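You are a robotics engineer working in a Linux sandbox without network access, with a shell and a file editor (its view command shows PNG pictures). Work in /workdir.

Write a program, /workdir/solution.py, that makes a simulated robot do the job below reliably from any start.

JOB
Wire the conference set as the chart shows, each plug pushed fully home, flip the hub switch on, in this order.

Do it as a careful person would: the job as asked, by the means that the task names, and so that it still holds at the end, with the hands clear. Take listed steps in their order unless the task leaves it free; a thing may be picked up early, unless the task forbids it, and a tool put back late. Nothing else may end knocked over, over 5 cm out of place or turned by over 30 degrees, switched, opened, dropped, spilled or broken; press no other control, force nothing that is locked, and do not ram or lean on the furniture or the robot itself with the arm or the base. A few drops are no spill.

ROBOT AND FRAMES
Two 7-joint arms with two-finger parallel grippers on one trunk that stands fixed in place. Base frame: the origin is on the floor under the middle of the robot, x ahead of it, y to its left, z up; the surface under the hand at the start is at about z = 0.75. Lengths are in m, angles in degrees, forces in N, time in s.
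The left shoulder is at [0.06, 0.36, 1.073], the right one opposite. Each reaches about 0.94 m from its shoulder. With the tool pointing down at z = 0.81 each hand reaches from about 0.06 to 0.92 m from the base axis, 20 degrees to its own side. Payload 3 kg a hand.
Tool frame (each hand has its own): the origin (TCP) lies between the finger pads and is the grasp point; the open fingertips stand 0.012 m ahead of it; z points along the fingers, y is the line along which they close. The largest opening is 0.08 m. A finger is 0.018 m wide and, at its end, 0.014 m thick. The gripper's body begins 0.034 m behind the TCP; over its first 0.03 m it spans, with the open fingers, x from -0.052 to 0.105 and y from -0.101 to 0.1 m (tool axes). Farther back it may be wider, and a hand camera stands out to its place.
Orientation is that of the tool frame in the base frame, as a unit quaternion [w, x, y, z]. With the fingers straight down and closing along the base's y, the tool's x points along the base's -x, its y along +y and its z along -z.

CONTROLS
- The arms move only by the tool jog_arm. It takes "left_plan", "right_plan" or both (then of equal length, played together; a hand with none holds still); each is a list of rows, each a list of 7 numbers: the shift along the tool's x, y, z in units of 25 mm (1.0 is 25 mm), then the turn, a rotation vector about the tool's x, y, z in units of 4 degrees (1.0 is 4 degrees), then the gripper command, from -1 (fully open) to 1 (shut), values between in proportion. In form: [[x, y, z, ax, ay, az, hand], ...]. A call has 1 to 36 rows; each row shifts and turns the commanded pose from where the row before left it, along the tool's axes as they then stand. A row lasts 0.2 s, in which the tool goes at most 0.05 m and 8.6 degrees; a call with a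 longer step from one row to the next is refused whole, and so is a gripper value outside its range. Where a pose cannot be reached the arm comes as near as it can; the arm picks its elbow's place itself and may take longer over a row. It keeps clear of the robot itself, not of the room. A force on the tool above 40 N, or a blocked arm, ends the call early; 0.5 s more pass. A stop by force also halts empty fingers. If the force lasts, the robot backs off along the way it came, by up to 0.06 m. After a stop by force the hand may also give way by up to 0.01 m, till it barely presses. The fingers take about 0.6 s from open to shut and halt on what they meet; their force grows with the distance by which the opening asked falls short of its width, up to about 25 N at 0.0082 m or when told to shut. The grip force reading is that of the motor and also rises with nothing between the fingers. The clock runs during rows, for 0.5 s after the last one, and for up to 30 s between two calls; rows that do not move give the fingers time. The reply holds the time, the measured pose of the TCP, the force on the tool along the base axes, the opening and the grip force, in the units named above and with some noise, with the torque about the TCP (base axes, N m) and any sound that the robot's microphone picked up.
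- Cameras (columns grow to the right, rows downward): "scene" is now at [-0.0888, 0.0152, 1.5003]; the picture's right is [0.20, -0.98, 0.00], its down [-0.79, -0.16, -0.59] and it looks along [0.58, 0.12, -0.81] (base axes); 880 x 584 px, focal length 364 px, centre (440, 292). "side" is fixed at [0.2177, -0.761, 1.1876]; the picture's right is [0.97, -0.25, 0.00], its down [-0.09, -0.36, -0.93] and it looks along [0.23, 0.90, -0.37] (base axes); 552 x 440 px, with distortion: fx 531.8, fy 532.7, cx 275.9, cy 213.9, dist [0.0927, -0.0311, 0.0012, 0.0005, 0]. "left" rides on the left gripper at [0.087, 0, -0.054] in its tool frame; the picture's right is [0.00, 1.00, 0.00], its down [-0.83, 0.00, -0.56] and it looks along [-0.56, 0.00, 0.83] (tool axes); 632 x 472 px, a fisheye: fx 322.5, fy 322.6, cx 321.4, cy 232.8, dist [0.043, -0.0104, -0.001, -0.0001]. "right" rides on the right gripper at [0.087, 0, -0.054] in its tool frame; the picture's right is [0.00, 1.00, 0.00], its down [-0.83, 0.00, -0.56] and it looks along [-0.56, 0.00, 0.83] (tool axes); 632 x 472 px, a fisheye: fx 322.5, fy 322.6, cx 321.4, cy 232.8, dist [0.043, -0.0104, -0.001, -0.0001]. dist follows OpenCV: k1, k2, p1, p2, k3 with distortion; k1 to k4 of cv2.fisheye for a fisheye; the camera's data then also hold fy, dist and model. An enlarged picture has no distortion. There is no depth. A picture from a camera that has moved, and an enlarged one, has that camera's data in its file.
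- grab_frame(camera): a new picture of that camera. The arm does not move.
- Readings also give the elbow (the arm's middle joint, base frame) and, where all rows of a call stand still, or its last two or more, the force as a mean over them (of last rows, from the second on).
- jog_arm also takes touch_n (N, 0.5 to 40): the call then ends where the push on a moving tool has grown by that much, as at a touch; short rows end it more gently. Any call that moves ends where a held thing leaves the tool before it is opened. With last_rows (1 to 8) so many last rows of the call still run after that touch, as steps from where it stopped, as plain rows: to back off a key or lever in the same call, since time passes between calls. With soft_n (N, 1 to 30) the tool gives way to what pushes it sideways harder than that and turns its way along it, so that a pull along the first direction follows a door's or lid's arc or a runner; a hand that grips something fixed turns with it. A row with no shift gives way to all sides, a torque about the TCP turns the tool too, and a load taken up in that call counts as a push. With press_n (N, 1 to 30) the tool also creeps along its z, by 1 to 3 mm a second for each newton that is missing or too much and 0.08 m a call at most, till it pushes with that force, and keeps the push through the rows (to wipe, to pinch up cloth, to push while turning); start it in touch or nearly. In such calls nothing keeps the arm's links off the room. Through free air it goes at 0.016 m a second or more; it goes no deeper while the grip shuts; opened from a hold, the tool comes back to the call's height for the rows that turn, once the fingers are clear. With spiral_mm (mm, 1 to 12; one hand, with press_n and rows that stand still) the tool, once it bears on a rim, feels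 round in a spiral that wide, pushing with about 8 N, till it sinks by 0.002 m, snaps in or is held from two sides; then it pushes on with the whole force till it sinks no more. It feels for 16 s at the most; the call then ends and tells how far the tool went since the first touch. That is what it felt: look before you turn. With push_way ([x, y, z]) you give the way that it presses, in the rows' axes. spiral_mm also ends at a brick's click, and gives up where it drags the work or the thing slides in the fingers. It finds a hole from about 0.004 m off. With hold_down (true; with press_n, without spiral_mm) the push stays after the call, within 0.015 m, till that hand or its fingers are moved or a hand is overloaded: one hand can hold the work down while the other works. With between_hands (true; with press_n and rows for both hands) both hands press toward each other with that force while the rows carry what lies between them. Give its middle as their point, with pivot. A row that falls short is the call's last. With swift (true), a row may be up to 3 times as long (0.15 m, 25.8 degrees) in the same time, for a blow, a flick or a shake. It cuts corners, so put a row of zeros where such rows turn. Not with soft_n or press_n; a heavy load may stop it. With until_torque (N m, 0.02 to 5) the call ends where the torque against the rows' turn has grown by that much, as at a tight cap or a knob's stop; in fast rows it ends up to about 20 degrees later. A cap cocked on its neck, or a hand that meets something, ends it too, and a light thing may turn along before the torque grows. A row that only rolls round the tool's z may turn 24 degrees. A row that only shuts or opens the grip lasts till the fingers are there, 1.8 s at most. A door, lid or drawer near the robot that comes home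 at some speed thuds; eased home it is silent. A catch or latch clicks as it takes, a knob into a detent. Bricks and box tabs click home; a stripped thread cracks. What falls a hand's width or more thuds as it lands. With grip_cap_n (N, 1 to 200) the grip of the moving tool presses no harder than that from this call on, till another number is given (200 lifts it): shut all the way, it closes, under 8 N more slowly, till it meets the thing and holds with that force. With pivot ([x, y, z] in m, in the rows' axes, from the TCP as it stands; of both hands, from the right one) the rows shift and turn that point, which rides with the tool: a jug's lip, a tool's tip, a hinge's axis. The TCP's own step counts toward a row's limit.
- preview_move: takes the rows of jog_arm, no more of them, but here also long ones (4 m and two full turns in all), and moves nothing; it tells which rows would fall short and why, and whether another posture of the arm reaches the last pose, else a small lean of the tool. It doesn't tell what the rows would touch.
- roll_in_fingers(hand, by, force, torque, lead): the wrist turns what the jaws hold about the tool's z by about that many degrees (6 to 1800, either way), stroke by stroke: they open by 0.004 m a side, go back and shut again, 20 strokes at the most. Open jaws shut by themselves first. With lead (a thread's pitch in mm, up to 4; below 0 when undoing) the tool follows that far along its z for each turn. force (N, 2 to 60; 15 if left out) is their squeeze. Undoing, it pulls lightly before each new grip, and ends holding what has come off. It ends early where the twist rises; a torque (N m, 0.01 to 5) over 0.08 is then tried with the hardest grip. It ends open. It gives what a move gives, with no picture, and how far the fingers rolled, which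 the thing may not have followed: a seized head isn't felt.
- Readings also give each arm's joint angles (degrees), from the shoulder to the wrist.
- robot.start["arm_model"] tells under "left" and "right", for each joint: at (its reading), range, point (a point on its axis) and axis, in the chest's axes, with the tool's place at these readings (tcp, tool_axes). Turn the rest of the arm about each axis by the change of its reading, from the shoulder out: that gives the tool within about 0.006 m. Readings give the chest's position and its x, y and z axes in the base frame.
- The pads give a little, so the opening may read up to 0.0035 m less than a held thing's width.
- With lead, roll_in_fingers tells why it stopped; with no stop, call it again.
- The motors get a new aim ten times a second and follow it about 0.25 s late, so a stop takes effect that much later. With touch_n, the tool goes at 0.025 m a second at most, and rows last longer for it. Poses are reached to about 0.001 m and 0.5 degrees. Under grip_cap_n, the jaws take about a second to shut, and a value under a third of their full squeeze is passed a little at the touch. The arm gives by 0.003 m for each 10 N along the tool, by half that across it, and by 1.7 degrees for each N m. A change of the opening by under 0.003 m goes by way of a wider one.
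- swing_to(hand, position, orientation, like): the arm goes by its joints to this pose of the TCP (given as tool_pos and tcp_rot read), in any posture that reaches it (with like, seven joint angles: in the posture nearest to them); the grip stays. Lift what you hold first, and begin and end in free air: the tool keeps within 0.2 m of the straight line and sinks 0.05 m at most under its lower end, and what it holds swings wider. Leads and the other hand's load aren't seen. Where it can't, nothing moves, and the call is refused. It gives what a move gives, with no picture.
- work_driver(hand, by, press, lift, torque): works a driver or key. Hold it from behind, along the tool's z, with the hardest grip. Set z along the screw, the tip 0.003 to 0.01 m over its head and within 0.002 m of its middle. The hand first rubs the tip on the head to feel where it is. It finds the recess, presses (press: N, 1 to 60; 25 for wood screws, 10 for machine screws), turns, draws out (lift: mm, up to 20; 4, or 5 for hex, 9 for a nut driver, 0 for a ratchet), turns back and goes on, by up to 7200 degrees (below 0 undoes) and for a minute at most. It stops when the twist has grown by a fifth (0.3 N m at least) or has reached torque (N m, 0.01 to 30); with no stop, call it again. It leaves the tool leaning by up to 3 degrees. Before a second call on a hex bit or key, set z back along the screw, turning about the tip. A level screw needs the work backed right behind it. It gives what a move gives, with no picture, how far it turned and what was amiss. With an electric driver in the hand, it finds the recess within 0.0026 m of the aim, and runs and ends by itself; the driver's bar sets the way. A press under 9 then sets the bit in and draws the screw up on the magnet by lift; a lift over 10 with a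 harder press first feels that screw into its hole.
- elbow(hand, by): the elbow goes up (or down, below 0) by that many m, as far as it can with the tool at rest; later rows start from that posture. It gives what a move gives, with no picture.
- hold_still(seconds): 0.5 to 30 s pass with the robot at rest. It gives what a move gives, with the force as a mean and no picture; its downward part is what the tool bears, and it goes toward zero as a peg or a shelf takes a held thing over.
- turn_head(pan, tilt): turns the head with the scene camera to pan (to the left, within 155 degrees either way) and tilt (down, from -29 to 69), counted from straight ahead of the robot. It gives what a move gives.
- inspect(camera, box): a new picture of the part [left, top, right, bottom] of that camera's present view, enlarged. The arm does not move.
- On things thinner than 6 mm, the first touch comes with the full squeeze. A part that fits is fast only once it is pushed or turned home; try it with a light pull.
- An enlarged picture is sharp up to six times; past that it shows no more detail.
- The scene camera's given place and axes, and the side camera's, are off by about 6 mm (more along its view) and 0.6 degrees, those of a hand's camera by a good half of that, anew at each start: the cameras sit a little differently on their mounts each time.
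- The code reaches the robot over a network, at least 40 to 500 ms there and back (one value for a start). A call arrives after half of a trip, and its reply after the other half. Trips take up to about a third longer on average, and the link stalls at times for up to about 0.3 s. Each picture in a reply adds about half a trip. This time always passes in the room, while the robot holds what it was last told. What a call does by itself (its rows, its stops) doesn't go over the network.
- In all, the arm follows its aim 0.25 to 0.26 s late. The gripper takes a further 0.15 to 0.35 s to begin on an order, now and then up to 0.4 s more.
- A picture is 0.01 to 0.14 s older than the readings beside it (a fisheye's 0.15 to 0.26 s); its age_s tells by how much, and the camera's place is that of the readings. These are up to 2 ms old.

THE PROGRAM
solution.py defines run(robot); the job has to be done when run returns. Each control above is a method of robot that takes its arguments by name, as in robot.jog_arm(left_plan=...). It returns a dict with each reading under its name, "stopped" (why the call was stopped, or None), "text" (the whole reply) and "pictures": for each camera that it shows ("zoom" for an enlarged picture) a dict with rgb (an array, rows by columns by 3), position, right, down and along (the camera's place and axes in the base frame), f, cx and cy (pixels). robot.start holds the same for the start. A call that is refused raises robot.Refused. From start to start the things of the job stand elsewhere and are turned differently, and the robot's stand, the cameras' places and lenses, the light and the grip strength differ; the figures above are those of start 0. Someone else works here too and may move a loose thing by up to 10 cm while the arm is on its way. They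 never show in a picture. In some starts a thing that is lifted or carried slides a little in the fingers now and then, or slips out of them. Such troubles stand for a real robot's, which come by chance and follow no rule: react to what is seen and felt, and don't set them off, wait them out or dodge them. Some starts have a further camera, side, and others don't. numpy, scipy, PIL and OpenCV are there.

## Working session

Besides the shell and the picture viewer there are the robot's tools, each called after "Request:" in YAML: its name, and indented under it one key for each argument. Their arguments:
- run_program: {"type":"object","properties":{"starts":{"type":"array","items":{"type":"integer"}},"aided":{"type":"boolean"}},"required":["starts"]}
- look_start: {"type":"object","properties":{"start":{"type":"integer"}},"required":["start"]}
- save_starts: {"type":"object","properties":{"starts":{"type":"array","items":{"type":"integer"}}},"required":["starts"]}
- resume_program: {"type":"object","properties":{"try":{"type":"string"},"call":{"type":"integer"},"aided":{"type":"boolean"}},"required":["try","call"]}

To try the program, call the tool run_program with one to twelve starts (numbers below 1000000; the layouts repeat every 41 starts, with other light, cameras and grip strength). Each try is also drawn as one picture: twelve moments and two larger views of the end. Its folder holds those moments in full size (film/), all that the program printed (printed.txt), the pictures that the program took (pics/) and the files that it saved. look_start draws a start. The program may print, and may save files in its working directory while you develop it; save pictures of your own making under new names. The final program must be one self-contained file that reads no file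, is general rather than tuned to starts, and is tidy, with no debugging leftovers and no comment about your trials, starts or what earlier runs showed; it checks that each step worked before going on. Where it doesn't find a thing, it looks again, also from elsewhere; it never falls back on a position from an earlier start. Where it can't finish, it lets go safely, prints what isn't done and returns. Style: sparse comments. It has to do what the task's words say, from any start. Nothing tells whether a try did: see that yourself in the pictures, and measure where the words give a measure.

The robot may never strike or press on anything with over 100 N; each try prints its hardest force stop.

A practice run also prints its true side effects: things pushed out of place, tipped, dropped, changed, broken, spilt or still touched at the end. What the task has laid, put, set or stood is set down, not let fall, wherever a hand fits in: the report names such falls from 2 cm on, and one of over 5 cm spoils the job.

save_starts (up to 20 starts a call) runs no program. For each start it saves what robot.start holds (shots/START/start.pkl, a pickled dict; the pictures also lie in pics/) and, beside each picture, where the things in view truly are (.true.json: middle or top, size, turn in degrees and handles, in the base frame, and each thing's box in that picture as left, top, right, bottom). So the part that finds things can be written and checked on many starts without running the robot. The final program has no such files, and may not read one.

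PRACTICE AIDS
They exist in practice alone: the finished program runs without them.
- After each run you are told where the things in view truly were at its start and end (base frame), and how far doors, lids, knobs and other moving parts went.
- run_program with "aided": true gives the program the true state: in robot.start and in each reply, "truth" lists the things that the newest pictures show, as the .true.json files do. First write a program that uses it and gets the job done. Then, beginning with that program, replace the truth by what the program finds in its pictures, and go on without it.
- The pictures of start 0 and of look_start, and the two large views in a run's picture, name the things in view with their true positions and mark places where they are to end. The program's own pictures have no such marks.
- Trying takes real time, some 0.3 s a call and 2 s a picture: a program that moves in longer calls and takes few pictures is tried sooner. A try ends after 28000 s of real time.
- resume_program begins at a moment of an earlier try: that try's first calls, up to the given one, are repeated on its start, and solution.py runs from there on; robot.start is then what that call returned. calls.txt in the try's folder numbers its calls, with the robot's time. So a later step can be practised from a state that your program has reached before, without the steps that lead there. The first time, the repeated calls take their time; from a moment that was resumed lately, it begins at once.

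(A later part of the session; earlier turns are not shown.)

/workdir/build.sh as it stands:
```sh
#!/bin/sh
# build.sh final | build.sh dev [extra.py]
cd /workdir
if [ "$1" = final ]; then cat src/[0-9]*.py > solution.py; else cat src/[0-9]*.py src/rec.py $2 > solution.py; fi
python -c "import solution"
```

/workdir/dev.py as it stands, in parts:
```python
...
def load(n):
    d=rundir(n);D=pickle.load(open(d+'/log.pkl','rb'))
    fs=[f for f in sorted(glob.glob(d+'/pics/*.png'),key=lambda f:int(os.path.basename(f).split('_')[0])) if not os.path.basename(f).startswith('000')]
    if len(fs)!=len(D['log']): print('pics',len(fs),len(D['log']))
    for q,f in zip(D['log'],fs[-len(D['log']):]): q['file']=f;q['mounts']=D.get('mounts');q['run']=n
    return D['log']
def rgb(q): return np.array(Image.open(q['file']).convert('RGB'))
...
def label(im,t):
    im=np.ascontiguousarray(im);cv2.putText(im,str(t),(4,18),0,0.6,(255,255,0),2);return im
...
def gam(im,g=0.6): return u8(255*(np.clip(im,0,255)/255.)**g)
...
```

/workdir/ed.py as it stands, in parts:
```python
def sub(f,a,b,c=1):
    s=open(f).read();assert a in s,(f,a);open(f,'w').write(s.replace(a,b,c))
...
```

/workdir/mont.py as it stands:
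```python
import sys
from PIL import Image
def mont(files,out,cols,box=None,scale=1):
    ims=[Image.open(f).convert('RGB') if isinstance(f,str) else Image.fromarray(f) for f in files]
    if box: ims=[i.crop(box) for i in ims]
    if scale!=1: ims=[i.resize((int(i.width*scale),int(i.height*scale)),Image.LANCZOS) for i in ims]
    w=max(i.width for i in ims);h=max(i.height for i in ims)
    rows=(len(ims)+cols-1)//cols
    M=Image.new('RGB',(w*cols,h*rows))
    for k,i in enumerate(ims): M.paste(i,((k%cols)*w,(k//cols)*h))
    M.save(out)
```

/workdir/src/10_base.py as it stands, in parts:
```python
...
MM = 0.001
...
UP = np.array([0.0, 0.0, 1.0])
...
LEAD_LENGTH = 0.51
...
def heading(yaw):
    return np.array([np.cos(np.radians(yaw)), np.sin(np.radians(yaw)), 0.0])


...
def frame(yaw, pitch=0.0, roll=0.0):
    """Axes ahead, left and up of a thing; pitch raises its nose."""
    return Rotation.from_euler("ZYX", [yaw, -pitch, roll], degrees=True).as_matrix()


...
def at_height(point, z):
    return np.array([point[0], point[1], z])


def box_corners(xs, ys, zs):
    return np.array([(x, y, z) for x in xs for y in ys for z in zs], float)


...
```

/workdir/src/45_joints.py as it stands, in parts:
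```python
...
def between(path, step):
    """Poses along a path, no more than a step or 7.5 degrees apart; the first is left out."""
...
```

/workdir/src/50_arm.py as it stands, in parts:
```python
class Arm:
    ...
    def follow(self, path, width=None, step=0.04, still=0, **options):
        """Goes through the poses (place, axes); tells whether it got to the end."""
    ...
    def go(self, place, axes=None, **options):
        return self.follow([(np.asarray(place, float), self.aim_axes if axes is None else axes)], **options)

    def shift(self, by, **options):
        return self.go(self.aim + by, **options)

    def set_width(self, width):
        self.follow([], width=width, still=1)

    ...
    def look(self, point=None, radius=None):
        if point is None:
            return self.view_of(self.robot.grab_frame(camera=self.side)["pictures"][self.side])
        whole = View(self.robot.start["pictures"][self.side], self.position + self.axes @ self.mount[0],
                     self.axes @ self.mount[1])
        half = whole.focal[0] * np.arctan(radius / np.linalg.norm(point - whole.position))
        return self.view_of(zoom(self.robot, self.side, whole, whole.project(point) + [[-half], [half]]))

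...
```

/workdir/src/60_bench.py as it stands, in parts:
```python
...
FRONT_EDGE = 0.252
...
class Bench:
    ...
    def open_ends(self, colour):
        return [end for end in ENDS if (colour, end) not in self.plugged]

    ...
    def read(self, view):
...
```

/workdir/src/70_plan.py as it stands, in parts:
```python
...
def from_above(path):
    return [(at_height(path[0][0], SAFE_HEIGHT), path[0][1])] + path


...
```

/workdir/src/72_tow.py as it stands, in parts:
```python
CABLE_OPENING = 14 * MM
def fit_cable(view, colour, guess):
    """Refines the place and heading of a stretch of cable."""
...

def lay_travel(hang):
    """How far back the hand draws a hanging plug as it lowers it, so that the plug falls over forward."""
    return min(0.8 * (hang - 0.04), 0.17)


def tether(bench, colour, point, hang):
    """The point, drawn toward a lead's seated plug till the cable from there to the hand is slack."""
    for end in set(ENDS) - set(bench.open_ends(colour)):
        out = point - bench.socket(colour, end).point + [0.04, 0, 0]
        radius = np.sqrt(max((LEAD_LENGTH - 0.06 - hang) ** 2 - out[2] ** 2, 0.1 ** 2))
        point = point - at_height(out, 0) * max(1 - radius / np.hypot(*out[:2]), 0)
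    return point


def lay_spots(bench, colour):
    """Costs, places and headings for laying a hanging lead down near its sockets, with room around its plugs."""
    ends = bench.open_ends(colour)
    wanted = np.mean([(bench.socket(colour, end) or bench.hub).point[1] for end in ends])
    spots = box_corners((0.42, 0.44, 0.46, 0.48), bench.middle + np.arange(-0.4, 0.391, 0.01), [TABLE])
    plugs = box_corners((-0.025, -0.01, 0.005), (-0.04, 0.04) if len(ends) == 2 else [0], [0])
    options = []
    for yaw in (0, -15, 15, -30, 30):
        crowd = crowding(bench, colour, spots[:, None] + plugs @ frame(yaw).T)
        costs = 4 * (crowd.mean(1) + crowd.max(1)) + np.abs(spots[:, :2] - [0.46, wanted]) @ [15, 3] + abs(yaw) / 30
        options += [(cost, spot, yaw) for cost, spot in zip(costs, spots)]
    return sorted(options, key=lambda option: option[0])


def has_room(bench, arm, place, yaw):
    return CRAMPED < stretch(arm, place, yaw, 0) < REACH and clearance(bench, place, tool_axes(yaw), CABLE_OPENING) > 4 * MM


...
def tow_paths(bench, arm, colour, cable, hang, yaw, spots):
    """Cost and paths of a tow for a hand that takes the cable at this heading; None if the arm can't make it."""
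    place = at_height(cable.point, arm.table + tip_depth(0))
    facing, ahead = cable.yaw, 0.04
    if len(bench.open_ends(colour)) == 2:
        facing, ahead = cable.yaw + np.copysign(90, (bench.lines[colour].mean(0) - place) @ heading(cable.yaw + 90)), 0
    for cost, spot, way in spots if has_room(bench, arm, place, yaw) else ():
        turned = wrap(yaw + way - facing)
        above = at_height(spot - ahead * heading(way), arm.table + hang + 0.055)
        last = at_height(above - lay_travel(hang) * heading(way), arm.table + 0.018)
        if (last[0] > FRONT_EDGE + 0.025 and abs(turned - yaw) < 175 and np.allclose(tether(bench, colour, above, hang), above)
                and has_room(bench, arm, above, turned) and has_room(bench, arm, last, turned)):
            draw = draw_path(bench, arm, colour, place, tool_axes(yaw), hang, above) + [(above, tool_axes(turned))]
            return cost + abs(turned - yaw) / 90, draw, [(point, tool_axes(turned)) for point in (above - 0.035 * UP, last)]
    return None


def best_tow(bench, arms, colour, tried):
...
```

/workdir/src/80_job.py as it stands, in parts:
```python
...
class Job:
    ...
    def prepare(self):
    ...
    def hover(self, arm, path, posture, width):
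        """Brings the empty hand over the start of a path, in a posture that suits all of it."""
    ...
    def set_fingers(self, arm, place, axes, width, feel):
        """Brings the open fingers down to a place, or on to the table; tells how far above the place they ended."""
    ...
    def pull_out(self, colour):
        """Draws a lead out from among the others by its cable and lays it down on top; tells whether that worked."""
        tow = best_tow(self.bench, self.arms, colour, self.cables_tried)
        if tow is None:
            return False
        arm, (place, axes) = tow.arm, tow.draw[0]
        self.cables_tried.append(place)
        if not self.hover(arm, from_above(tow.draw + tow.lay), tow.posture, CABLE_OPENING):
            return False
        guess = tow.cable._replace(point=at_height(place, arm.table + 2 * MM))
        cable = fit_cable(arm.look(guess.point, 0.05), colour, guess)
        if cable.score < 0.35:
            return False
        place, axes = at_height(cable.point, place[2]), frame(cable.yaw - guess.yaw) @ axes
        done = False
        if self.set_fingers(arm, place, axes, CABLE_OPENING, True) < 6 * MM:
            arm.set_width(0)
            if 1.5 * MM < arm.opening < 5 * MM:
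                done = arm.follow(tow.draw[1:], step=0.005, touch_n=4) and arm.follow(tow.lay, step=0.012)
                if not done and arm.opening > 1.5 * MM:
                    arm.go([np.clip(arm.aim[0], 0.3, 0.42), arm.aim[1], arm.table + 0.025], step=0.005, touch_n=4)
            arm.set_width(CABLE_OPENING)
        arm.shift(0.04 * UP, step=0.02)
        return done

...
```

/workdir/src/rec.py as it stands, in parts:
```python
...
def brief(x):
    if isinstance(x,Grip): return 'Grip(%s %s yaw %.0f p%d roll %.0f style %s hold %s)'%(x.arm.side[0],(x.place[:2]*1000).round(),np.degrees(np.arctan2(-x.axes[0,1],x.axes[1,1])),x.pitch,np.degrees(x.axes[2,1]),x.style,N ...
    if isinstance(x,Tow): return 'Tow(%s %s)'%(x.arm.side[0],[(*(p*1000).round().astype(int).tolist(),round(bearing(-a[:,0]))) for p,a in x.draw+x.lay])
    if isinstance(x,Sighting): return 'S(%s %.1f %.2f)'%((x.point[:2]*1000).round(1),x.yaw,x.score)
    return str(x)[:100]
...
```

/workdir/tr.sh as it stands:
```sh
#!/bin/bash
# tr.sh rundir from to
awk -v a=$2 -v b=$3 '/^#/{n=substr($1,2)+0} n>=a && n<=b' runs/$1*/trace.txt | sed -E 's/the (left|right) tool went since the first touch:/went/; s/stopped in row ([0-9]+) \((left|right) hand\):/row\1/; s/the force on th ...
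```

View /workdir/v/a.png

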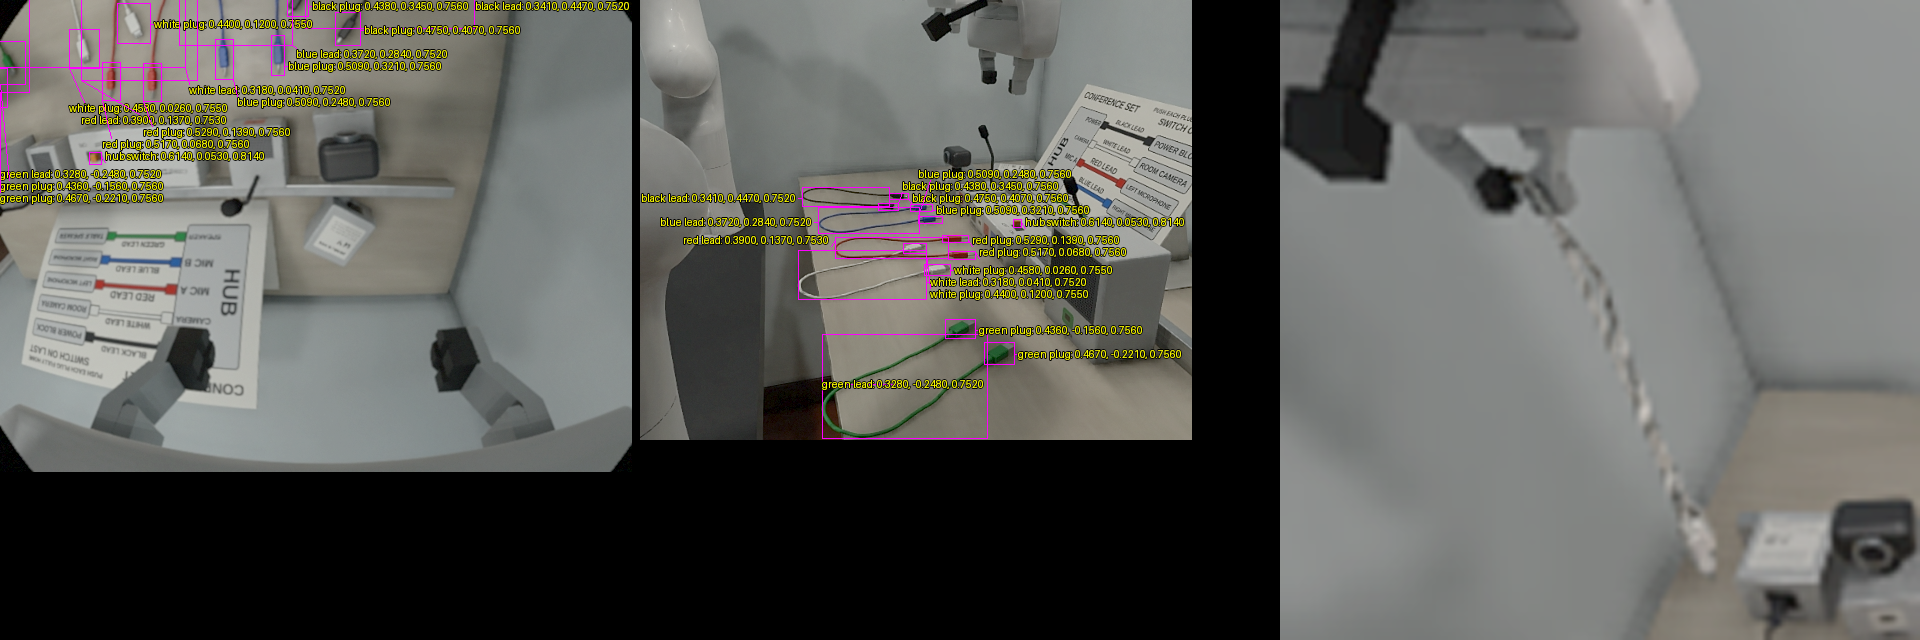

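```bash
cd /workdir && nproc && cat > src/x5.py <<'E'

def snap(arm): arm.look(arm.position, 0.05)
def pull2(self, colour):
    tow = best_tow(self.bench, self.arms, colour, [])
    if tow is None: return False
    arm, (place, axes) = tow.arm, tow.draw[0]
    if not self.hover(arm, from_above(tow.draw + tow.lay), tow.posture, CABLE_OPENING): return False
    guess = tow.cable._replace(point=at_height(place, arm.table + 2 * MM))
    cable = fit_cable(arm.look(guess.point, 0.05), colour, guess)
    if cable.score < 0.35: return False
    place, axes = at_height(cable.point, place[2]), frame(cable.yaw - guess.yaw) @ axes
    done = False
    if self.set_fingers(arm, place, axes, CABLE_OPENING, True) < 6 * MM:
        arm.set_width(0)
        if 1.5 * MM < arm.opening < 5 * MM:
            done = arm.follow(tow.draw[1:], step=0.005, touch_n=4)
            snap(arm)
            done = done and arm.follow(tow.lay, step=0.012)
            snap(arm)
        arm.set_width(CABLE_OPENING);snap(arm)
        arm.set_width(0.05);snap(arm)
    arm.shift(0.04 * UP, step=0.02);snap(arm)
    print(colour,done)
Job.pull2=pull2
def dev_work(job):
    job.prepare()
    for c in ('white','green','blue'):
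        job.pull2(c);job.look()
E
./build.sh dev src/x5.py
```

```text
2
```

Request:
run_program:
  starts: [53]

```text
start 53: the program ran to its end; ended at 184 s after 85 calls; force stops 0; side effects: conf white lead a on the floor; conf white lead b on the floor; picture: runs/020_start53/film.png
truly, at the start (base frame, m): black lead middle [0.332, 0.188, 0.753]; black plug middle [0.455, 0.251, 0.756], turned -77.0 degrees; black plug middle [0.473, 0.182, 0.756], turned -84.0 degrees; white lead middle [0.33, -0.055, 0.753]; white plug middle [0.462, 0.0, 0.755], turned -85.0 degrees; white plug middle [0.466, -0.081, 0.755], turned -80.0 degrees; red lead middle [0.384, -0.024, 0.752]; red plug middle [0.503, 0.04, 0.756], turned -87.0 degrees; red plug middle [0.53, -0.027, 0.756], turned -79.0 degrees; blue lead middle [0.369, 0.185, 0.754]; blue plug middle [0.507, 0.218, 0.756], turned -91.0 degrees; blue plug middle [0.504, 0.146, 0.756], turned -92.0 degrees; green lead middle [0.332, -0.185, 0.752]; green plug middle [0.468, -0.224, 0.756], turned -121.0 degrees; green plug middle [0.431, -0.286, 0.756], turned -121.0 degrees; hub switch middle [0.617, -0.042, 0.814], slid to 0.0 (shut 0.0, open 0.012)
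truly, at the end (base frame, m): black lead middle [0.313, 0.019, 0.753]; black plug middle [0.399, -0.05, 0.756], turned -139.0 degrees; black plug middle [0.429, 0.114, 0.756], turned -45.0 degrees; white lead middle [0.333, -0.215, 0.004]; white plug middle [0.354, -0.376, 0.005], turned -178.0 degrees; white plug middle [0.153, -0.193, 0.005], turned 76.0 degrees; red lead middle [0.387, -0.038, 0.752]; red plug middle [0.503, 0.039, 0.756], turned -76.0 degrees; red plug middle [0.531, -0.028, 0.756], turned -71.0 degrees; blue lead middle [0.342, -0.135, 0.765]; blue plug middle [0.471, -0.137, 0.756], turned 90.0 degrees; blue plug middle [0.454, -0.189, 0.756], turned 35.0 degrees; green lead middle [0.307, -0.194, 0.769]; green plug middle [0.421, -0.124, 0.756], turned -84.0 degrees; green plug middle [0.427, -0.231, 0.758], turned -99.0 degrees; hub switch middle [0.617, -0.042, 0.814], slid to 0.0 (shut 0.0, open 0.012)
truly, parts that move: hub switch slides from 0 (shut) to 12 (open) mm: 0 at the start, 0 to 0 on the way, 0 at the end
white True
green True
blue True
Not done: black lead at the device, black lead at the hub, white lead at the device, white lead at the hub, red lead at the device, red lead at the hub, blue lead at the device, blue lead at the hub, green lead at the device, green lead at the hub, hub switch
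clock 183.5 calls 85
```

```bash
cd /workdir; ./tr.sh 020 12 90 | grep -v set_fingers; python - <<'E'
exec(open('dev.py').read())
L=load(20)
Q=[q for q in L if 12<=q['n']]
def sq(q):
    im=gam(rgb(q));s=280/im.shape[1];im=cv2.resize(im,None,fx=s,fy=s,interpolation=cv2.INTER_AREA);return im
mont([label(sq(q),'%s'%(q['n'])) for q in Q],'v/a.png',7)
E
```

```text
#12 20.1 r hover [270.1 -13.6 979.4] F [-0.1, 0.7, 0.0] w 0.0298 [ 44 -17 15 152 6 46 38] e-358 [ 45 -18 14 152 6 45 38]
#13 21.6 r hover [269.8 -14. 840.8] F [-0.3, 0.6, 0.3] w 0.0141 [ 41 5 17 155 -4 20 46] e-271 
 > fit_cable white S([269.6 -13. ] 16.5 0.89)
#19 29.6 r pull2 [269. -11.9 762.4] F [-0.1, -0.9, 0.0] w 0.0032 
#20 37.5 r pull2 [307.3 -45.8 929.9] F [0.5, 0.0, -0.3] w 0.0032 
#21 45.4 r pull2 [ 378.9 -100.3 1067.7] F [0.0, -0.4, -0.3] w 0.0032 
#22 50.9 r pull2 [ 480.9 -129.1 1118.4] F [0.3, -0.7, 0.4] w 0.0032 
#24 58.6 r pull2 [ 311.6 -127.3 768.2] F [0.7, 0.6, -0.2] w 0.0032 
#26 60.3 r pull2 [ 311.6 -127.3 767.7] F [0.2, 0.1, -0.2] w 0.0142 
#28 61.9 r pull2 [ 311.6 -127.3 767.7] F [-0.3, -0.4, -0.3] w 0.0501 
#30 63.5 r pull2 [ 310.2 -127.6 807.8] F [0.6, -0.1, 0.4] w 0.0502 
#32 65.4 r rise [ 307.4 -130.5 978.5] F [-0.6, -0.6, 0.6] w 0.0502 
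#33 67.6 r rest [ 449.4 -336.4 1219.5] F [-0.3, -0.9, -0.6] w 0.0502 [ 1 -30 2 127 1 83 3] e-361 heard: thud, thud
 > bench 34 plugged 0 empty 9 [2, 0, 2, 2, 2]
 > best_tow green Tow(l [(260, -123, 762, -132), (292, -108, 843, -132), (332, -146, 1005, -132), (460, -186, 1075, -90), (460, -186, 1040, -90), (290, -186, 768, -90)])
#35 72.1 r make_room [ 500.1 -486.2 1370.1] F [0.3, -0.1, -0.2] w 0.0502 
#36 74.8 l hover [ 259.5 -123.9 980.3] F [0.0, 0.1, -0.1] w 0.0295 [ 60 3 8 130 -1 48 -64] e266 [ 68 2 0 130 0 48 -64]
#37 76.3 l hover [ 256.6 -123.1 842.7] F [0.1, 0.4, -0.2] w 0.0137 [ 59 18 8 133 -5 29 -60] e200 
 > fit_cable green S([ 259.9 -123.4] 45.0 0.92)
#43 84.4 l pull2 [ 260.6 -124.3 762.5] F [0.4, 0.2, -0.3] w 0.003 
#44 92.3 l pull2 [ 313.5 -125.7 926.8] F [-0.8, 0.4, -1.3] w 0.003 
#45 100.2 l pull2 [ 411.6 -168.7 1047.2] F [0.4, 0.0, 0.0] w 0.003 
#46 103.3 l pull2 [ 461.1 -184.2 1073.8] F [0.3, 0.1, -0.7] w 0.003 
#48 110.3 l pull2 [ 292.1 -185.4 765.9] F [0.8, -0.3, 0.8] w 0.003 
#50 111.8 l pull2 [ 291.9 -185.5 765.5] F [0.4, 1.4, -0.7] w 0.014 
#52 113.4 l pull2 [ 291.9 -185.5 765.5] F [-0.2, 0.0, 0.9] w 0.05 
#54 115.0 l pull2 [ 291.7 -185.7 804.3] F [0.6, -0.1, -0.8] w 0.05 
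#56 116.8 l rise [ 289.4 -186.3 977.7] F [0.4, 0.3, -0.7] w 0.05 
#57 119.5 l rest [ 450. 364.6 1220. ] F [0.1, -0.3, -0.6] w 0.05 [ 0 -30 -1 127 0 84 0] e361 
#58 121.6 r rest [ 450. -336.5 1220.2] F [0.4, -0.5, -0.1] w 0.0502 [ 1 -30 2 127 1 84 2] e-358 
 > bench 59 plugged 0 empty 9 [2, 0, 2, 2, 2]
 > best_tow blue Tow(r [(285, 161, 762, 122), (292, 62, 847, 122), (332, -108, 1017, 122), (480, -136, 1088, 90), (480, -136, 1053, 90), (310, -136, 768, 90)])
#60 126.2 l make_room [ 600. 363.7 1369.9] F [-0.4, 0.0, 1.0] w 0.05 
#61 129.1 r hover [285.1 161.3 980.1] F [-0.3, 0.7, -0.6] w 0.0502 [ 69 9 -3 121 0 50 -56] e-236 [ 74 9 -7 121 2 50 -56]
#62 130.6 r hover [284.1 161.1 844.8] F [-0.4, 0.5, 0.4] w 0.0143 [ 70 24 -4 124 2 33 -57] e-171 
 > fit_cable blue S([284.3 160.5] 121.9 0.96)
#68 138.7 r pull2 [284.6 160.2 762.5] F [0.2, -0.1, -0.4] w 0.0031 
#69 146.6 r pull2 [299.8 30.7 878.6] F [-0.2, 0.2, 0.7] w 0.0031 
#70 154.5 r pull2 [ 331.3 -95.1 1005.3] F [0.3, 0.5, -0.8] w 0.0031 
#71 162.4 r pull2 [ 473.3 -136.7 1084.9] F [0.1, -0.5, 0.3] w 0.0031 
#72 163.5 r pull2 [ 482. -139.1 1089.5] F [0.0, -0.7, -1.4] w 0.0031 
#74 170.7 r pull2 [ 311. -137. 769.3] F [1.7, -0.6, 3.3] w 0.0031 
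#76 173.3 r pull2 [ 310.4 -137. 768.9] F [0.0, 0.2, 1.1] w 0.0134 
#78 174.9 r pull2 [ 310.5 -137.1 768.8] F [0.0, -0.2, 0.3] w 0.05 
#80 176.5 r pull2 [ 310.3 -137.9 808.3] F [0.0, -1.4, -0.4] w 0.0501 
#82 179.5 l rest [ 449.9 363.7 1219.9] F [0.3, 0.3, 0.3] w 0.05 [ 0 -30 0 127 0 84 0] e361 
#83 181.1 r rise [ 308.5 -138.1 980.9] F [-0.2, -0.3, 0.2] w 0.0501 
#84 183.5 r rest [ 450. -336.3 1220.3] F [-0.2, -0.4, 0.6] w 0.0501 [ 1 -30 2 127 1 84 2] e-359 
 > bench 85 plugged 0 empty 9 [2, 0, 2, 2, 2]
```

View /workdir/v/a.png

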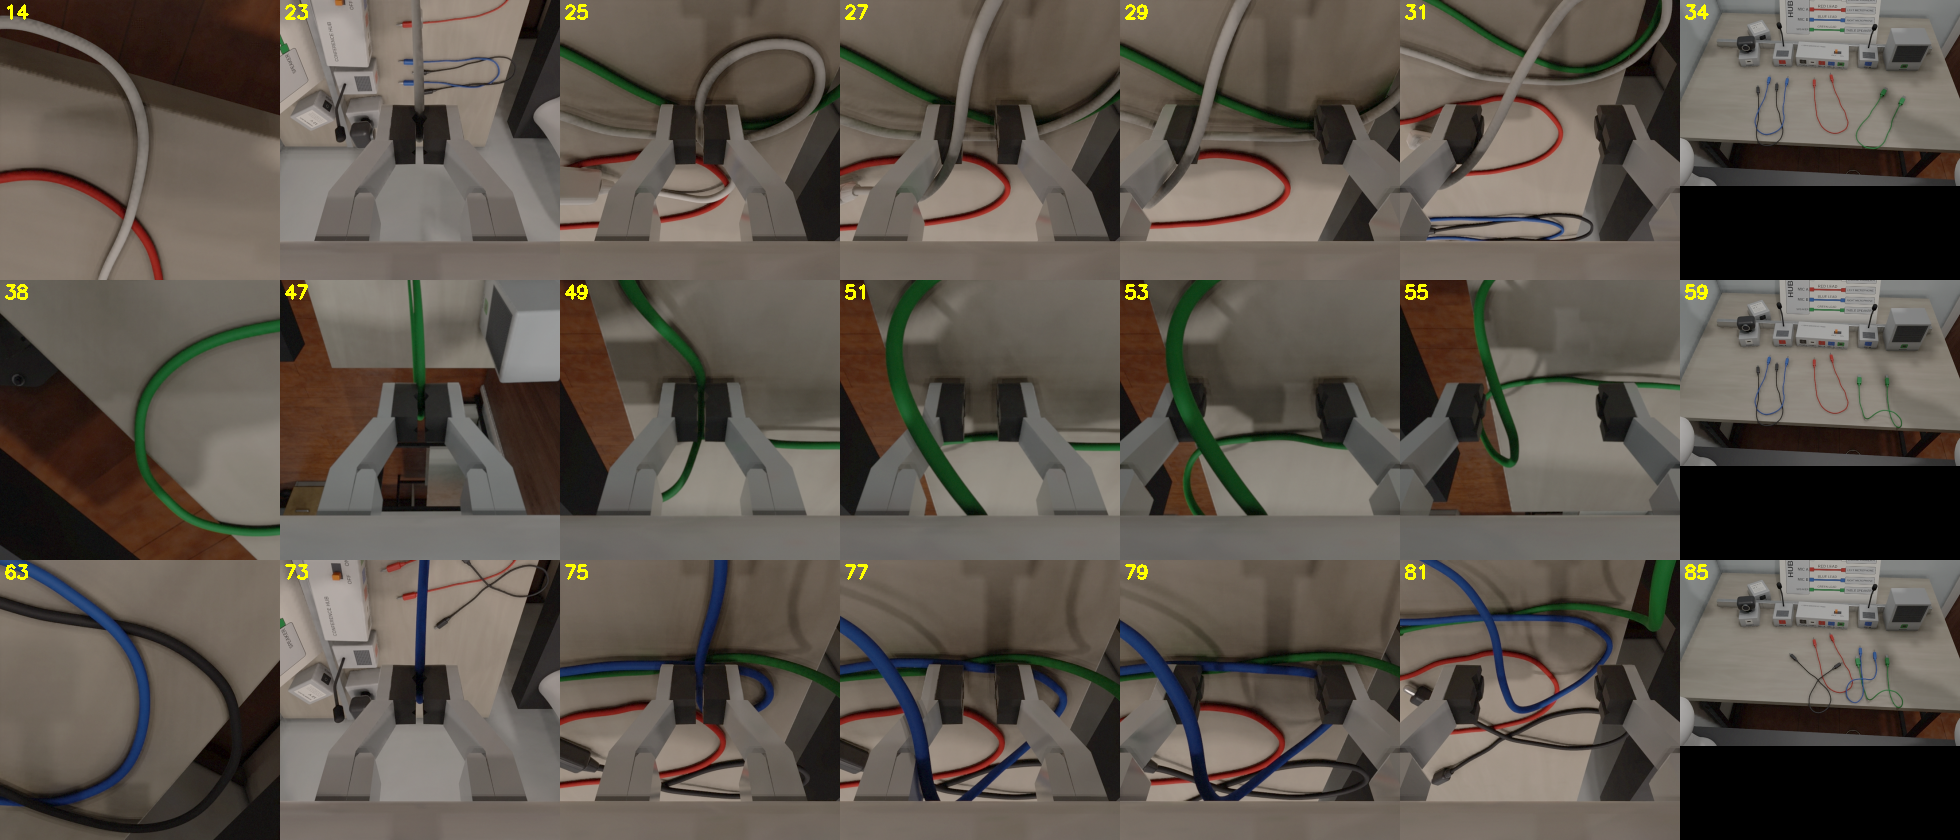

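```bash
cd /workdir && cat ed.py && python - <<'E'
from ed import *
f='src/72_tow.py'
between(f,'def lay_travel','def tether','''def lay_path(table, spot, way, hang):
    """An arc back from over a spot that keeps a hanging lead taut, so that it lies down straight and drops off the fingers."""
    spot, angles = at_height(spot, table + 8 * MM), np.radians(np.linspace(0, 78, 7))
    arc = [spot - (hang - 0.015) * np.sin(a) * heading(way) + (hang + 0.01) * np.cos(a) * UP for a in angles]
    return [arc[0] + 0.035 * UP] + arc


''')
sub(f,'''        above = at_height(spot - ahead * heading(way), arm.table + hang + 0.055)
        last = at_height(above - lay_travel(hang) * heading(way), arm.table + 0.018)
        if (last[0] > FRONT_EDGE + 0.025 and abs(turned - yaw) < 175 and np.allclose(tether(bench, colour, above, hang), above)
                and has_room(bench, arm, above, turned) and has_room(bench, arm, last, turned)):
''','''        above, *lay = lay_path(arm.table, spot - ahead * heading(way), way, hang - ahead)
        if (lay[-1][0] > FRONT_EDGE - 0.045 and abs(turned - yaw) < 175 and np.allclose(tether(bench, colour, above, hang), above)
                and has_room(bench, arm, above, turned) and has_room(bench, arm, lay[-1], turned)):
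''')
sub(f,'for point in (above - 0.035 * UP, last)]','for point in lay]')
sub(f,'facing, ahead = cable.yaw, 0.04','facing, ahead = cable.yaw, 0.02')
sub(f,'(0.42, 0.44, 0.46, 0.48), bench.middle','(0.44, 0.46, 0.48, 0.5), bench.middle')
sub(f,'[0.46, wanted]','[0.48, wanted]')
sub(f,'box_corners((-0.025, -0.01, 0.005)','box_corners((-0.05, -0.035, -0.02, 0)')
f='src/x5.py'
sub(f,'''        arm.set_width(CABLE_OPENING);snap(arm)
''','')
sub(f,"            snap(arm)\n            done = done","            done = done")
sub(f,"('white','green','blue')","('white','green','red','blue')")
E
sed -n 28,40p src/72_tow.py; grep -n "def between" -A14 src/45_joints.py; ./build.sh dev src/x5.py
```

```text
def sub(f,a,b,c=1):
    s=open(f).read();assert a in s,(f,a);open(f,'w').write(s.replace(a,b,c))
def between(f,a,b,new):
    s=open(f).read();i=s.index(a);j=s.index(b,i) if b else len(s);open(f,'w').write(s[:i]+new+s[j:])
            hang = max(near, far) + max(LEAD_LENGTH - near - far, 0) / 2 if whole else near
            yield cost, Sighting(line[i], yaw, 1.0), hang


def lay_path(table, spot, way, hang):
    """An arc back from over a spot that keeps a hanging lead taut, so that it lies down straight and drops off the fingers."""
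    spot, angles = at_height(spot, table + 8 * MM), np.radians(np.linspace(0, 78, 7))
    arc = [spot - (hang - 0.015) * np.sin(a) * heading(way) + (hang + 0.01) * np.cos(a) * UP for a in angles]
    return [arc[0] + 0.035 * UP] + arc


def tether(bench, colour, point, hang):
    """The point, drawn toward a lead's seated plug till the cable from there to the hand is slack."""
61:def between(path, step):
62-    """Poses along a path, no more than a step or 7.5 degrees apart; the first is left out."""
63-    for (start, start_axes), (end, end_axes) in zip(path, path[1:]):
64-        turn = Rotation.from_matrix(start_axes.T @ end_axes).as_rotvec()
65-        count = int(max(1, np.ceil(np.linalg.norm(end - start) / step), np.ceil(np.linalg.norm(turn) / 0.13)))
66-        for share in np.arange(1, count + 1) / count:
67-            yield start + share * (end - start), start_axes @ Rotation.from_rotvec(share * turn).as_matrix()
68-
```

```bash
cd /workdir && python - <<'E'
from ed import *
f='src/72_tow.py'
sub(f,'way, hang - ahead)','way, hang)')
sub(f,'facing, ahead = cable.yaw, 0.02','facing, ahead = cable.yaw, 0.03')
E
./build.sh dev src/x5.py
```

```text
(no output)
```

Request:
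run_program:
  starts: [53]
  aided: true

```text
start 53: the program ran to its end; ended at 240 s after 96 calls; force stops 0; side effects: conf white lead is still touched; picture: runs/021_start53/film.png
truly, at the start (base frame, m): black lead middle [0.332, 0.188, 0.753]; black plug middle [0.455, 0.251, 0.756], turned -77.0 degrees; black plug middle [0.473, 0.182, 0.756], turned -84.0 degrees; white lead middle [0.33, -0.055, 0.753]; white plug middle [0.462, 0.0, 0.755], turned -85.0 degrees; white plug middle [0.466, -0.081, 0.755], turned -80.0 degrees; red lead middle [0.384, -0.024, 0.752]; red plug middle [0.503, 0.04, 0.756], turned -87.0 degrees; red plug middle [0.53, -0.027, 0.756], turned -79.0 degrees; blue lead middle [0.369, 0.185, 0.754]; blue plug middle [0.507, 0.218, 0.756], turned -91.0 degrees; blue plug middle [0.504, 0.146, 0.756], turned -92.0 degrees; green lead middle [0.332, -0.185, 0.752]; green plug middle [0.468, -0.224, 0.756], turned -121.0 degrees; green plug middle [0.431, -0.286, 0.756], turned -121.0 degrees; hub switch middle [0.617, -0.042, 0.814], slid to 0.0 (shut 0.0, open 0.012)
truly, at the end (base frame, m): black lead middle [0.364, 0.017, 0.759]; black plug middle [0.474, -0.022, 0.756], turned -97.0 degrees; black plug middle [0.447, 0.152, 0.757], turned -27.0 degrees; white lead middle [0.224, -0.112, 0.746]; white plug middle [0.278, -0.004, 0.755], turned -65.0 degrees; white plug middle [0.402, -0.143, 0.755], turned -107.0 degrees; red lead middle [0.306, 0.048, 0.755]; red plug middle [0.44, 0.085, 0.756], turned -87.0 degrees; red plug middle [0.446, 0.02, 0.756], turned -86.0 degrees; blue lead middle [0.295, -0.042, 0.76]; blue plug middle [0.456, -0.036, 0.757], turned -124.0 degrees; blue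 plug middle [0.393, -0.108, 0.756], turned -86.0 degrees; green lead middle [0.281, -0.212, 0.751]; green plug middle [0.454, -0.196, 0.756], turned -88.0 degrees; green plug middle [0.362, -0.308, 0.756], turned -109.0 degrees; hub switch middle [0.617, -0.042, 0.814], slid to 0.0 (shut 0.0, open 0.012)
truly, parts that move: hub switch slides from 0 (shut) to 12 (open) mm: 0 at the start, 0 to 0 on the way, 0 at the end
white True
green True
red True
blue True
Not done: black lead at the device, black lead at the hub, white lead at the device, white lead at the hub, red lead at the device, red lead at the hub, blue lead at the device, blue lead at the hub, green lead at the device, green lead at the hub, hub switch
clock 240.1 calls 96
```

```bash
cd /workdir; ./tr.sh 021 12 99 | grep  -E "Tow|pull2" | cut -c1-150; python - <<'E'
exec(open('dev.py').read())
L=load(21)
Q=[q for q in L if 12<=q['n']]
def sq(q):
    im=gam(rgb(q));s=300/im.shape[0];im=cv2.resize(im,None,fx=s,fy=s,interpolation=cv2.INTER_AREA);return im
rows=[np.hstack([label(sq(q),'%s'%(q['n'])) for q in Q[i:i+5]]) for i in range(0,len(Q),5)]
mont(rows,'v/a.png',1)
E
```

```text
#18 30.0 r pull2 [261.8 -14.6 762.3] F [-0.2, 0.4, 0.6] w 0.003 
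#19 38.0 r pull2 [309.3 -55.2 927.6] F [0.3, 0.3, -0.1] w 0.003 
#20 45.9 r pull2 [ 381.5 -109.4 1059.7] F [0.5, -0.4, -0.8] w 0.003 
#21 52.1 r pull2 [ 501.5 -135.8 1110.2] F [-0.8, -0.5, -0.3] w 0.003 
#22 60.0 r pull2 [236.7 -64.4 860.2] F [0.1, -0.6, -0.3] w 0.003 
#23 61.4 r pull2 [225.7 -62.9 827.3] F [0.1, -0.4, 0.8] w 0.003 
#25 63.4 r pull2 [225.8 -62.8 827.6] F [0.4, 0.5, -0.6] w 0.0498 
#27 65.2 r pull2 [226.2 -62.3 867.1] F [0.5, -0.3, -0.2] w 0.0498 
 > best_tow green Tow(l [(259, -190, 762, -52), (292, -201, 855, -52), (332, -223, 1041, -52), (500, -226, 1113, -90), (500, -226, 1078, -90), (434, -
#40 89.7 l pull2 [ 259.4 -191.3 763.2] F [-1.2, -0.7, 2.0] w 0.0029 
#41 97.6 l pull2 [ 310. -210. 931.5] F [1.1, -0.7, -0.5] w 0.0029 
#42 105.5 l pull2 [ 394. -224. 1066.6] F [-0.8, -0.4, -0.3] w 0.0029 
#43 111.0 l pull2 [ 500.9 -227.1 1112.8] F [-0.2, -0.4, -0.3] w 0.0029 
#44 119.0 l pull2 [ 223.5 -226. 858.3] F [0.1, -0.1, 0.0] w 0.003 
#45 120.3 l pull2 [ 212.7 -226.2 823.7] F [-0.6, 0.9, 0.3] w 0.0029 
#47 122.3 l pull2 [ 213.1 -226.6 824. ] F [-0.4, -0.3, 0.3] w 0.0507 
#49 123.9 l pull2 [ 212.7 -226. 863.7] F [0.0, 0.7, 0.0] w 0.0507 
 > best_tow red Tow(l [(293, -49, 762, -74), (292, -33, 840, -74), (332, 29, 996, -74), (480, 54, 1063, -90), (480, 54, 1028, -90), (425, 54, 1021, -9
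#62 145.7 l pull2 [294.4 -49.4 762.3] F [0.8, 0.5, -0.1] w 0.0031 
#63 153.7 l pull2 [315.5 3.3 930.8] F [0.6, 0.5, -0.1] w 0.0031 
#64 161.6 l pull2 [ 425.1 46.1 1040.9] F [0.0, -0.4, -1.2] w 0.0031 
#65 164.7 l pull2 [ 479.3 54.6 1064.6] F [0.1, 0.1, -0.6] w 0.0031 
#66 172.2 l pull2 [239.4 52.8 815.2] F [0.6, -0.2, -0.3] w 0.0031 
#68 173.9 l pull2 [239.5 52.9 815.1] F [0.4, -0.5, -0.5] w 0.0499 
#70 175.6 l pull2 [240.3 53.4 856.4] F [0.1, -0.4, -0.3] w 0.0499 
 > best_tow blue Tow(r [(281, 167, 762, 116), (292, 87, 846, 116), (332, -53, 1012, 116), (500, -66, 1080, 90), (500, -66, 1046, 90), (441, -66, 1038,
#82 197.6 r pull2 [281. 167.2 762.2] F [1.1, 0.6, 0.1] w 0.0029 
#83 205.5 r pull2 [304.4 50.7 891.3] F [0.2, -0.9, -0.1] w 0.0029 
#84 213.4 r pull2 [ 348.9 -52.8 1018.8] F [0.4, 1.4, -1.1] w 0.0029 
#85 221.0 r pull2 [ 502.8 -64.9 1082.5] F [-0.2, 0.1, -0.6] w 0.0029 
#86 228.9 r pull2 [253.3 -65.4 839.8] F [0.8, 0.9, 0.5] w 0.0029 
#87 230.0 r pull2 [247. -65.5 819.2] F [0.3, -0.3, 0.9] w 0.0029 
#89 231.6 r pull2 [247.1 -65.4 819.4] F [0.0, 1.3, 0.0] w 0.0499 
#91 233.3 r pull2 [246.7 -65.8 859.5] F [1.1, 0.4, -0.8] w 0.0499 
```

View /workdir/v/a.png

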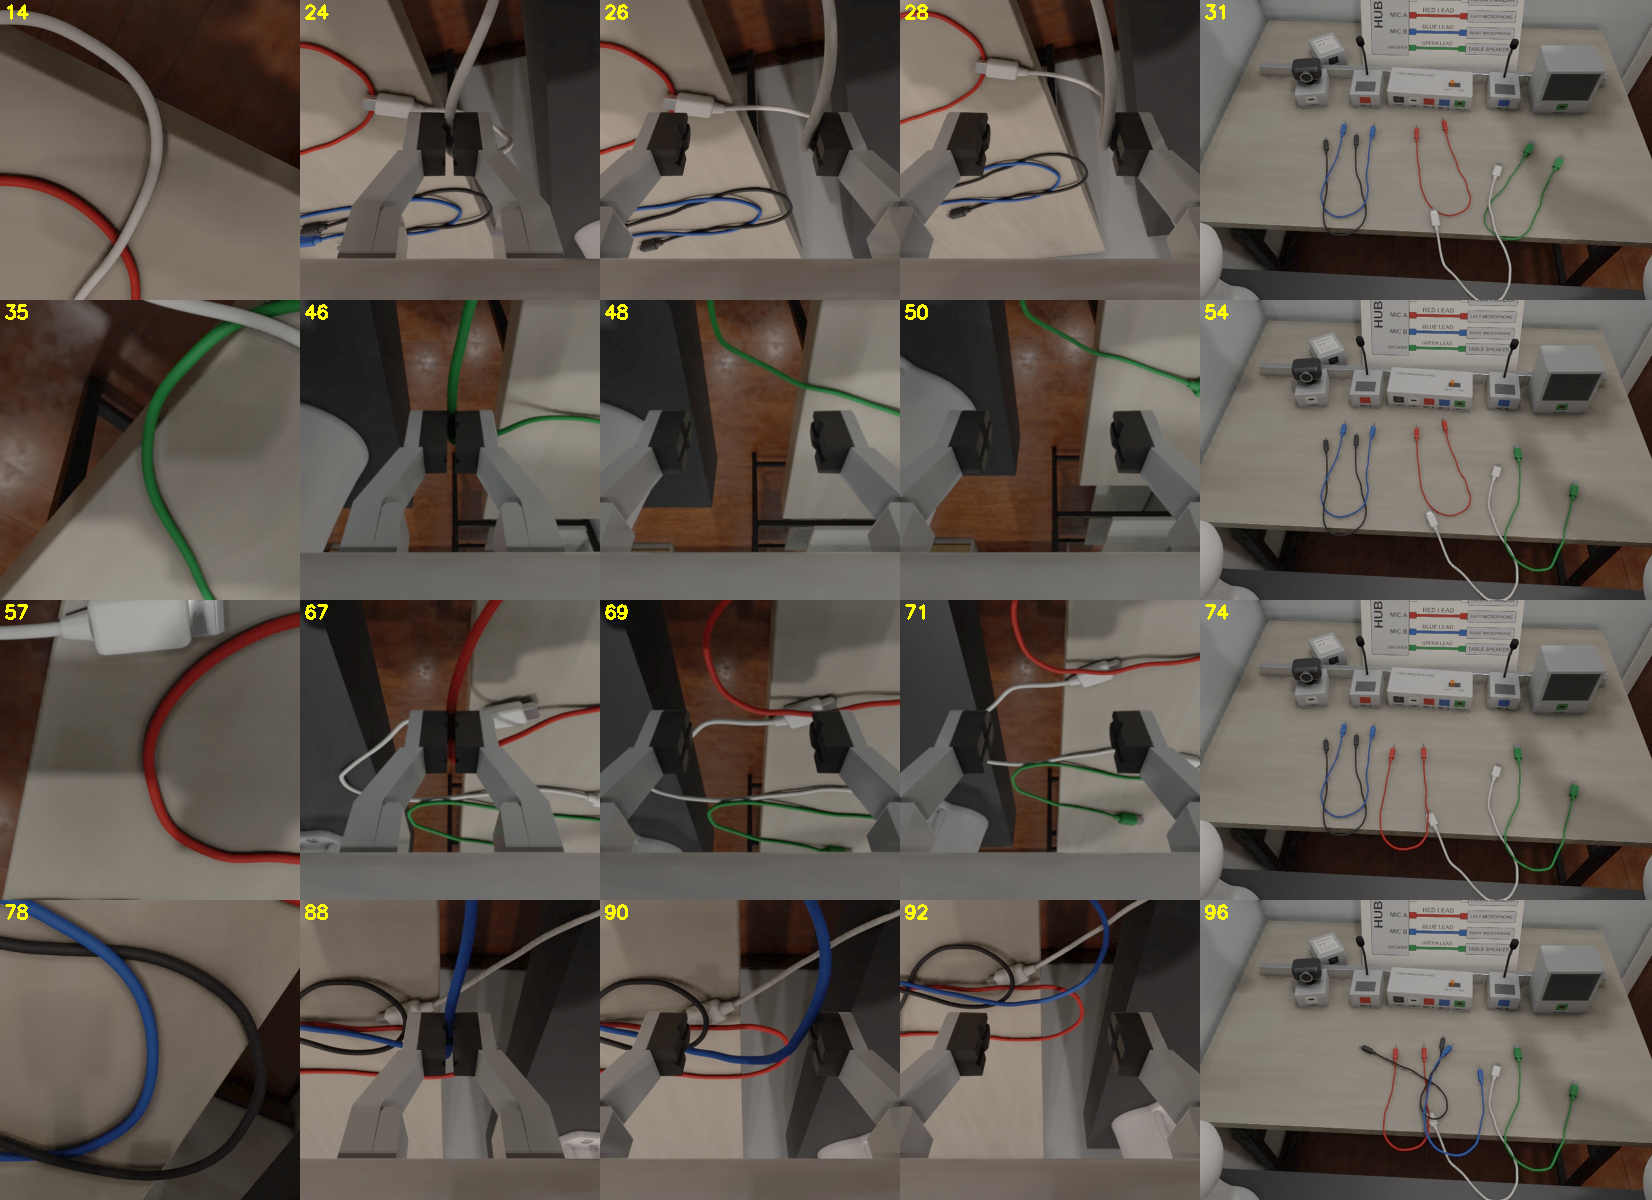

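```bash
cd /workdir && python - <<'E'
from ed import *
f='src/72_tow.py'
between(f,'def lay_path','def tether','''def lay_path(table, spot, way, long, short):
    """Down and back from over a spot with both hanging strands taut, so that they lie straight and drop off the fingers."""
    spot, back = at_height(spot, table + 0.018), -heading(way)
    arc = [spot + (long - short + (short - 0.02) * np.sin(angle)) * back + short * np.cos(angle) * UP
           for angle in np.radians(np.linspace(0, 80, 6))]
    return [spot + (long + 0.035) * UP, spot + (long + 0.005) * UP] + arc


''')
between(f,'    facing, ahead = cable.yaw, 0.03','    for cost, spot, way in spots','''    facing, ahead, short = cable.yaw, 0.03, hang
    if len(bench.open_ends(colour)) == 2:
        facing += np.copysign(90, (bench.lines[colour].mean(0) - place) @ heading(cable.yaw + 90))
        ahead, short = 0, np.clip(LEAD_LENGTH - hang, 0.12, hang)
''')
sub(f,'way, hang)\n        if (lay','way, hang, short)\n        if (lay')
f='src/80_job.py'
sub(f,'''                    arm.go([np.clip(arm.aim[0], 0.3, 0.42), arm.aim[1], arm.table + 0.025], step=0.005, touch_n=4)
            arm.set_width(CABLE_OPENING)
''','''                    arm.go(place + 0.05 * UP, axes, step=0.005, touch_n=4)
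            arm.set_width(0.07 if arm.aim[2] > place[2] + 0.015 else CABLE_OPENING)
''')
f='src/rec.py'
sub(f,'for p,a in x.draw+x.lay]','for p,a in x.draw+x.lay[-1:]]')
E
./build.sh dev
```

```text
(no output)
```

Request:
run_program:
  starts: [53]
  aided: true

```text
start 53: the program ran to its end; ended at 600 s after 300 calls; force stops 1, the hardest at 40 N; side effects: conf blue lead b is still touched; picture: runs/022_start53/film.png
truly, at the start (base frame, m): black lead middle [0.332, 0.188, 0.753]; black plug middle [0.455, 0.251, 0.756], turned -77.0 degrees; black plug middle [0.473, 0.182, 0.756], turned -84.0 degrees; white lead middle [0.33, -0.055, 0.753]; white plug middle [0.462, 0.0, 0.755], turned -85.0 degrees; white plug middle [0.466, -0.081, 0.755], turned -80.0 degrees; red lead middle [0.384, -0.024, 0.752]; red plug middle [0.503, 0.04, 0.756], turned -87.0 degrees; red plug middle [0.53, -0.027, 0.756], turned -79.0 degrees; blue lead middle [0.369, 0.185, 0.754]; blue plug middle [0.507, 0.218, 0.756], turned -91.0 degrees; blue plug middle [0.504, 0.146, 0.756], turned -92.0 degrees; green lead middle [0.332, -0.185, 0.752]; green plug middle [0.468, -0.224, 0.756], turned -121.0 degrees; green plug middle [0.431, -0.286, 0.756], turned -121.0 degrees; hub switch middle [0.617, -0.042, 0.814], slid to 0.0 (shut 0.0, open 0.012)
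truly, at the end (base frame, m): black lead middle [0.508, 0.201, 0.774]; black plug middle [0.579, 0.402, 0.782], turned -84.0 degrees; black plug middle [0.577, 0.091, 0.782], turned -94.0 degrees; white lead middle [0.453, 0.183, 0.765]; white plug middle [0.576, 0.313, 0.782], turned -83.0 degrees; white plug middle [0.574, 0.053, 0.782], turned -94.0 degrees; red lead middle [0.446, 0.08, 0.765]; red plug middle [0.581, 0.172, 0.782], turned -88.0 degrees; red plug middle [0.574, 0.015, 0.782], turned -94.0 degrees; blue lead middle [0.512, 0.046, 0.783]; blue plug middle [0.573, 0.261, 0.76], turned -69.0 degrees; blue plug middle [0.548, -0.175, 0.834], turned -90.0 degrees; green lead middle [0.45, -0.189, 0.763]; green plug middle [0.569, -0.061, 0.782], turned -94.0 degrees; green plug middle [0.58, -0.31, 0.782], turned -88.0 degrees; hub switch middle [0.619, -0.042, 0.814], slid to 0.0 (shut 0.0, open 0.012)
truly, parts that move: hub switch slides from 0 (shut) to 12 (open) mm: 0 at the start, 0 to 0 on the way, 0 at the end
19:red in | 38:red in | [STOP 62 carry_block he held thing left the tool; the commanded po] fetch_block [STOP 87 carry_block  limit at 40 ] fetch_block 100:bla in | 119:bla in | 142:pull-whi 149:whi- 167:pull-whi 178:whi in | 197:whi in | 214:gre in | 232:gre in | 241:pull-blu-FAIL 242:pull-blu-FAIL 243:pull-blu-FAIL 252:blu .FAIL | ......FAIL | ABORT
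clock 600.3 calls 300
```

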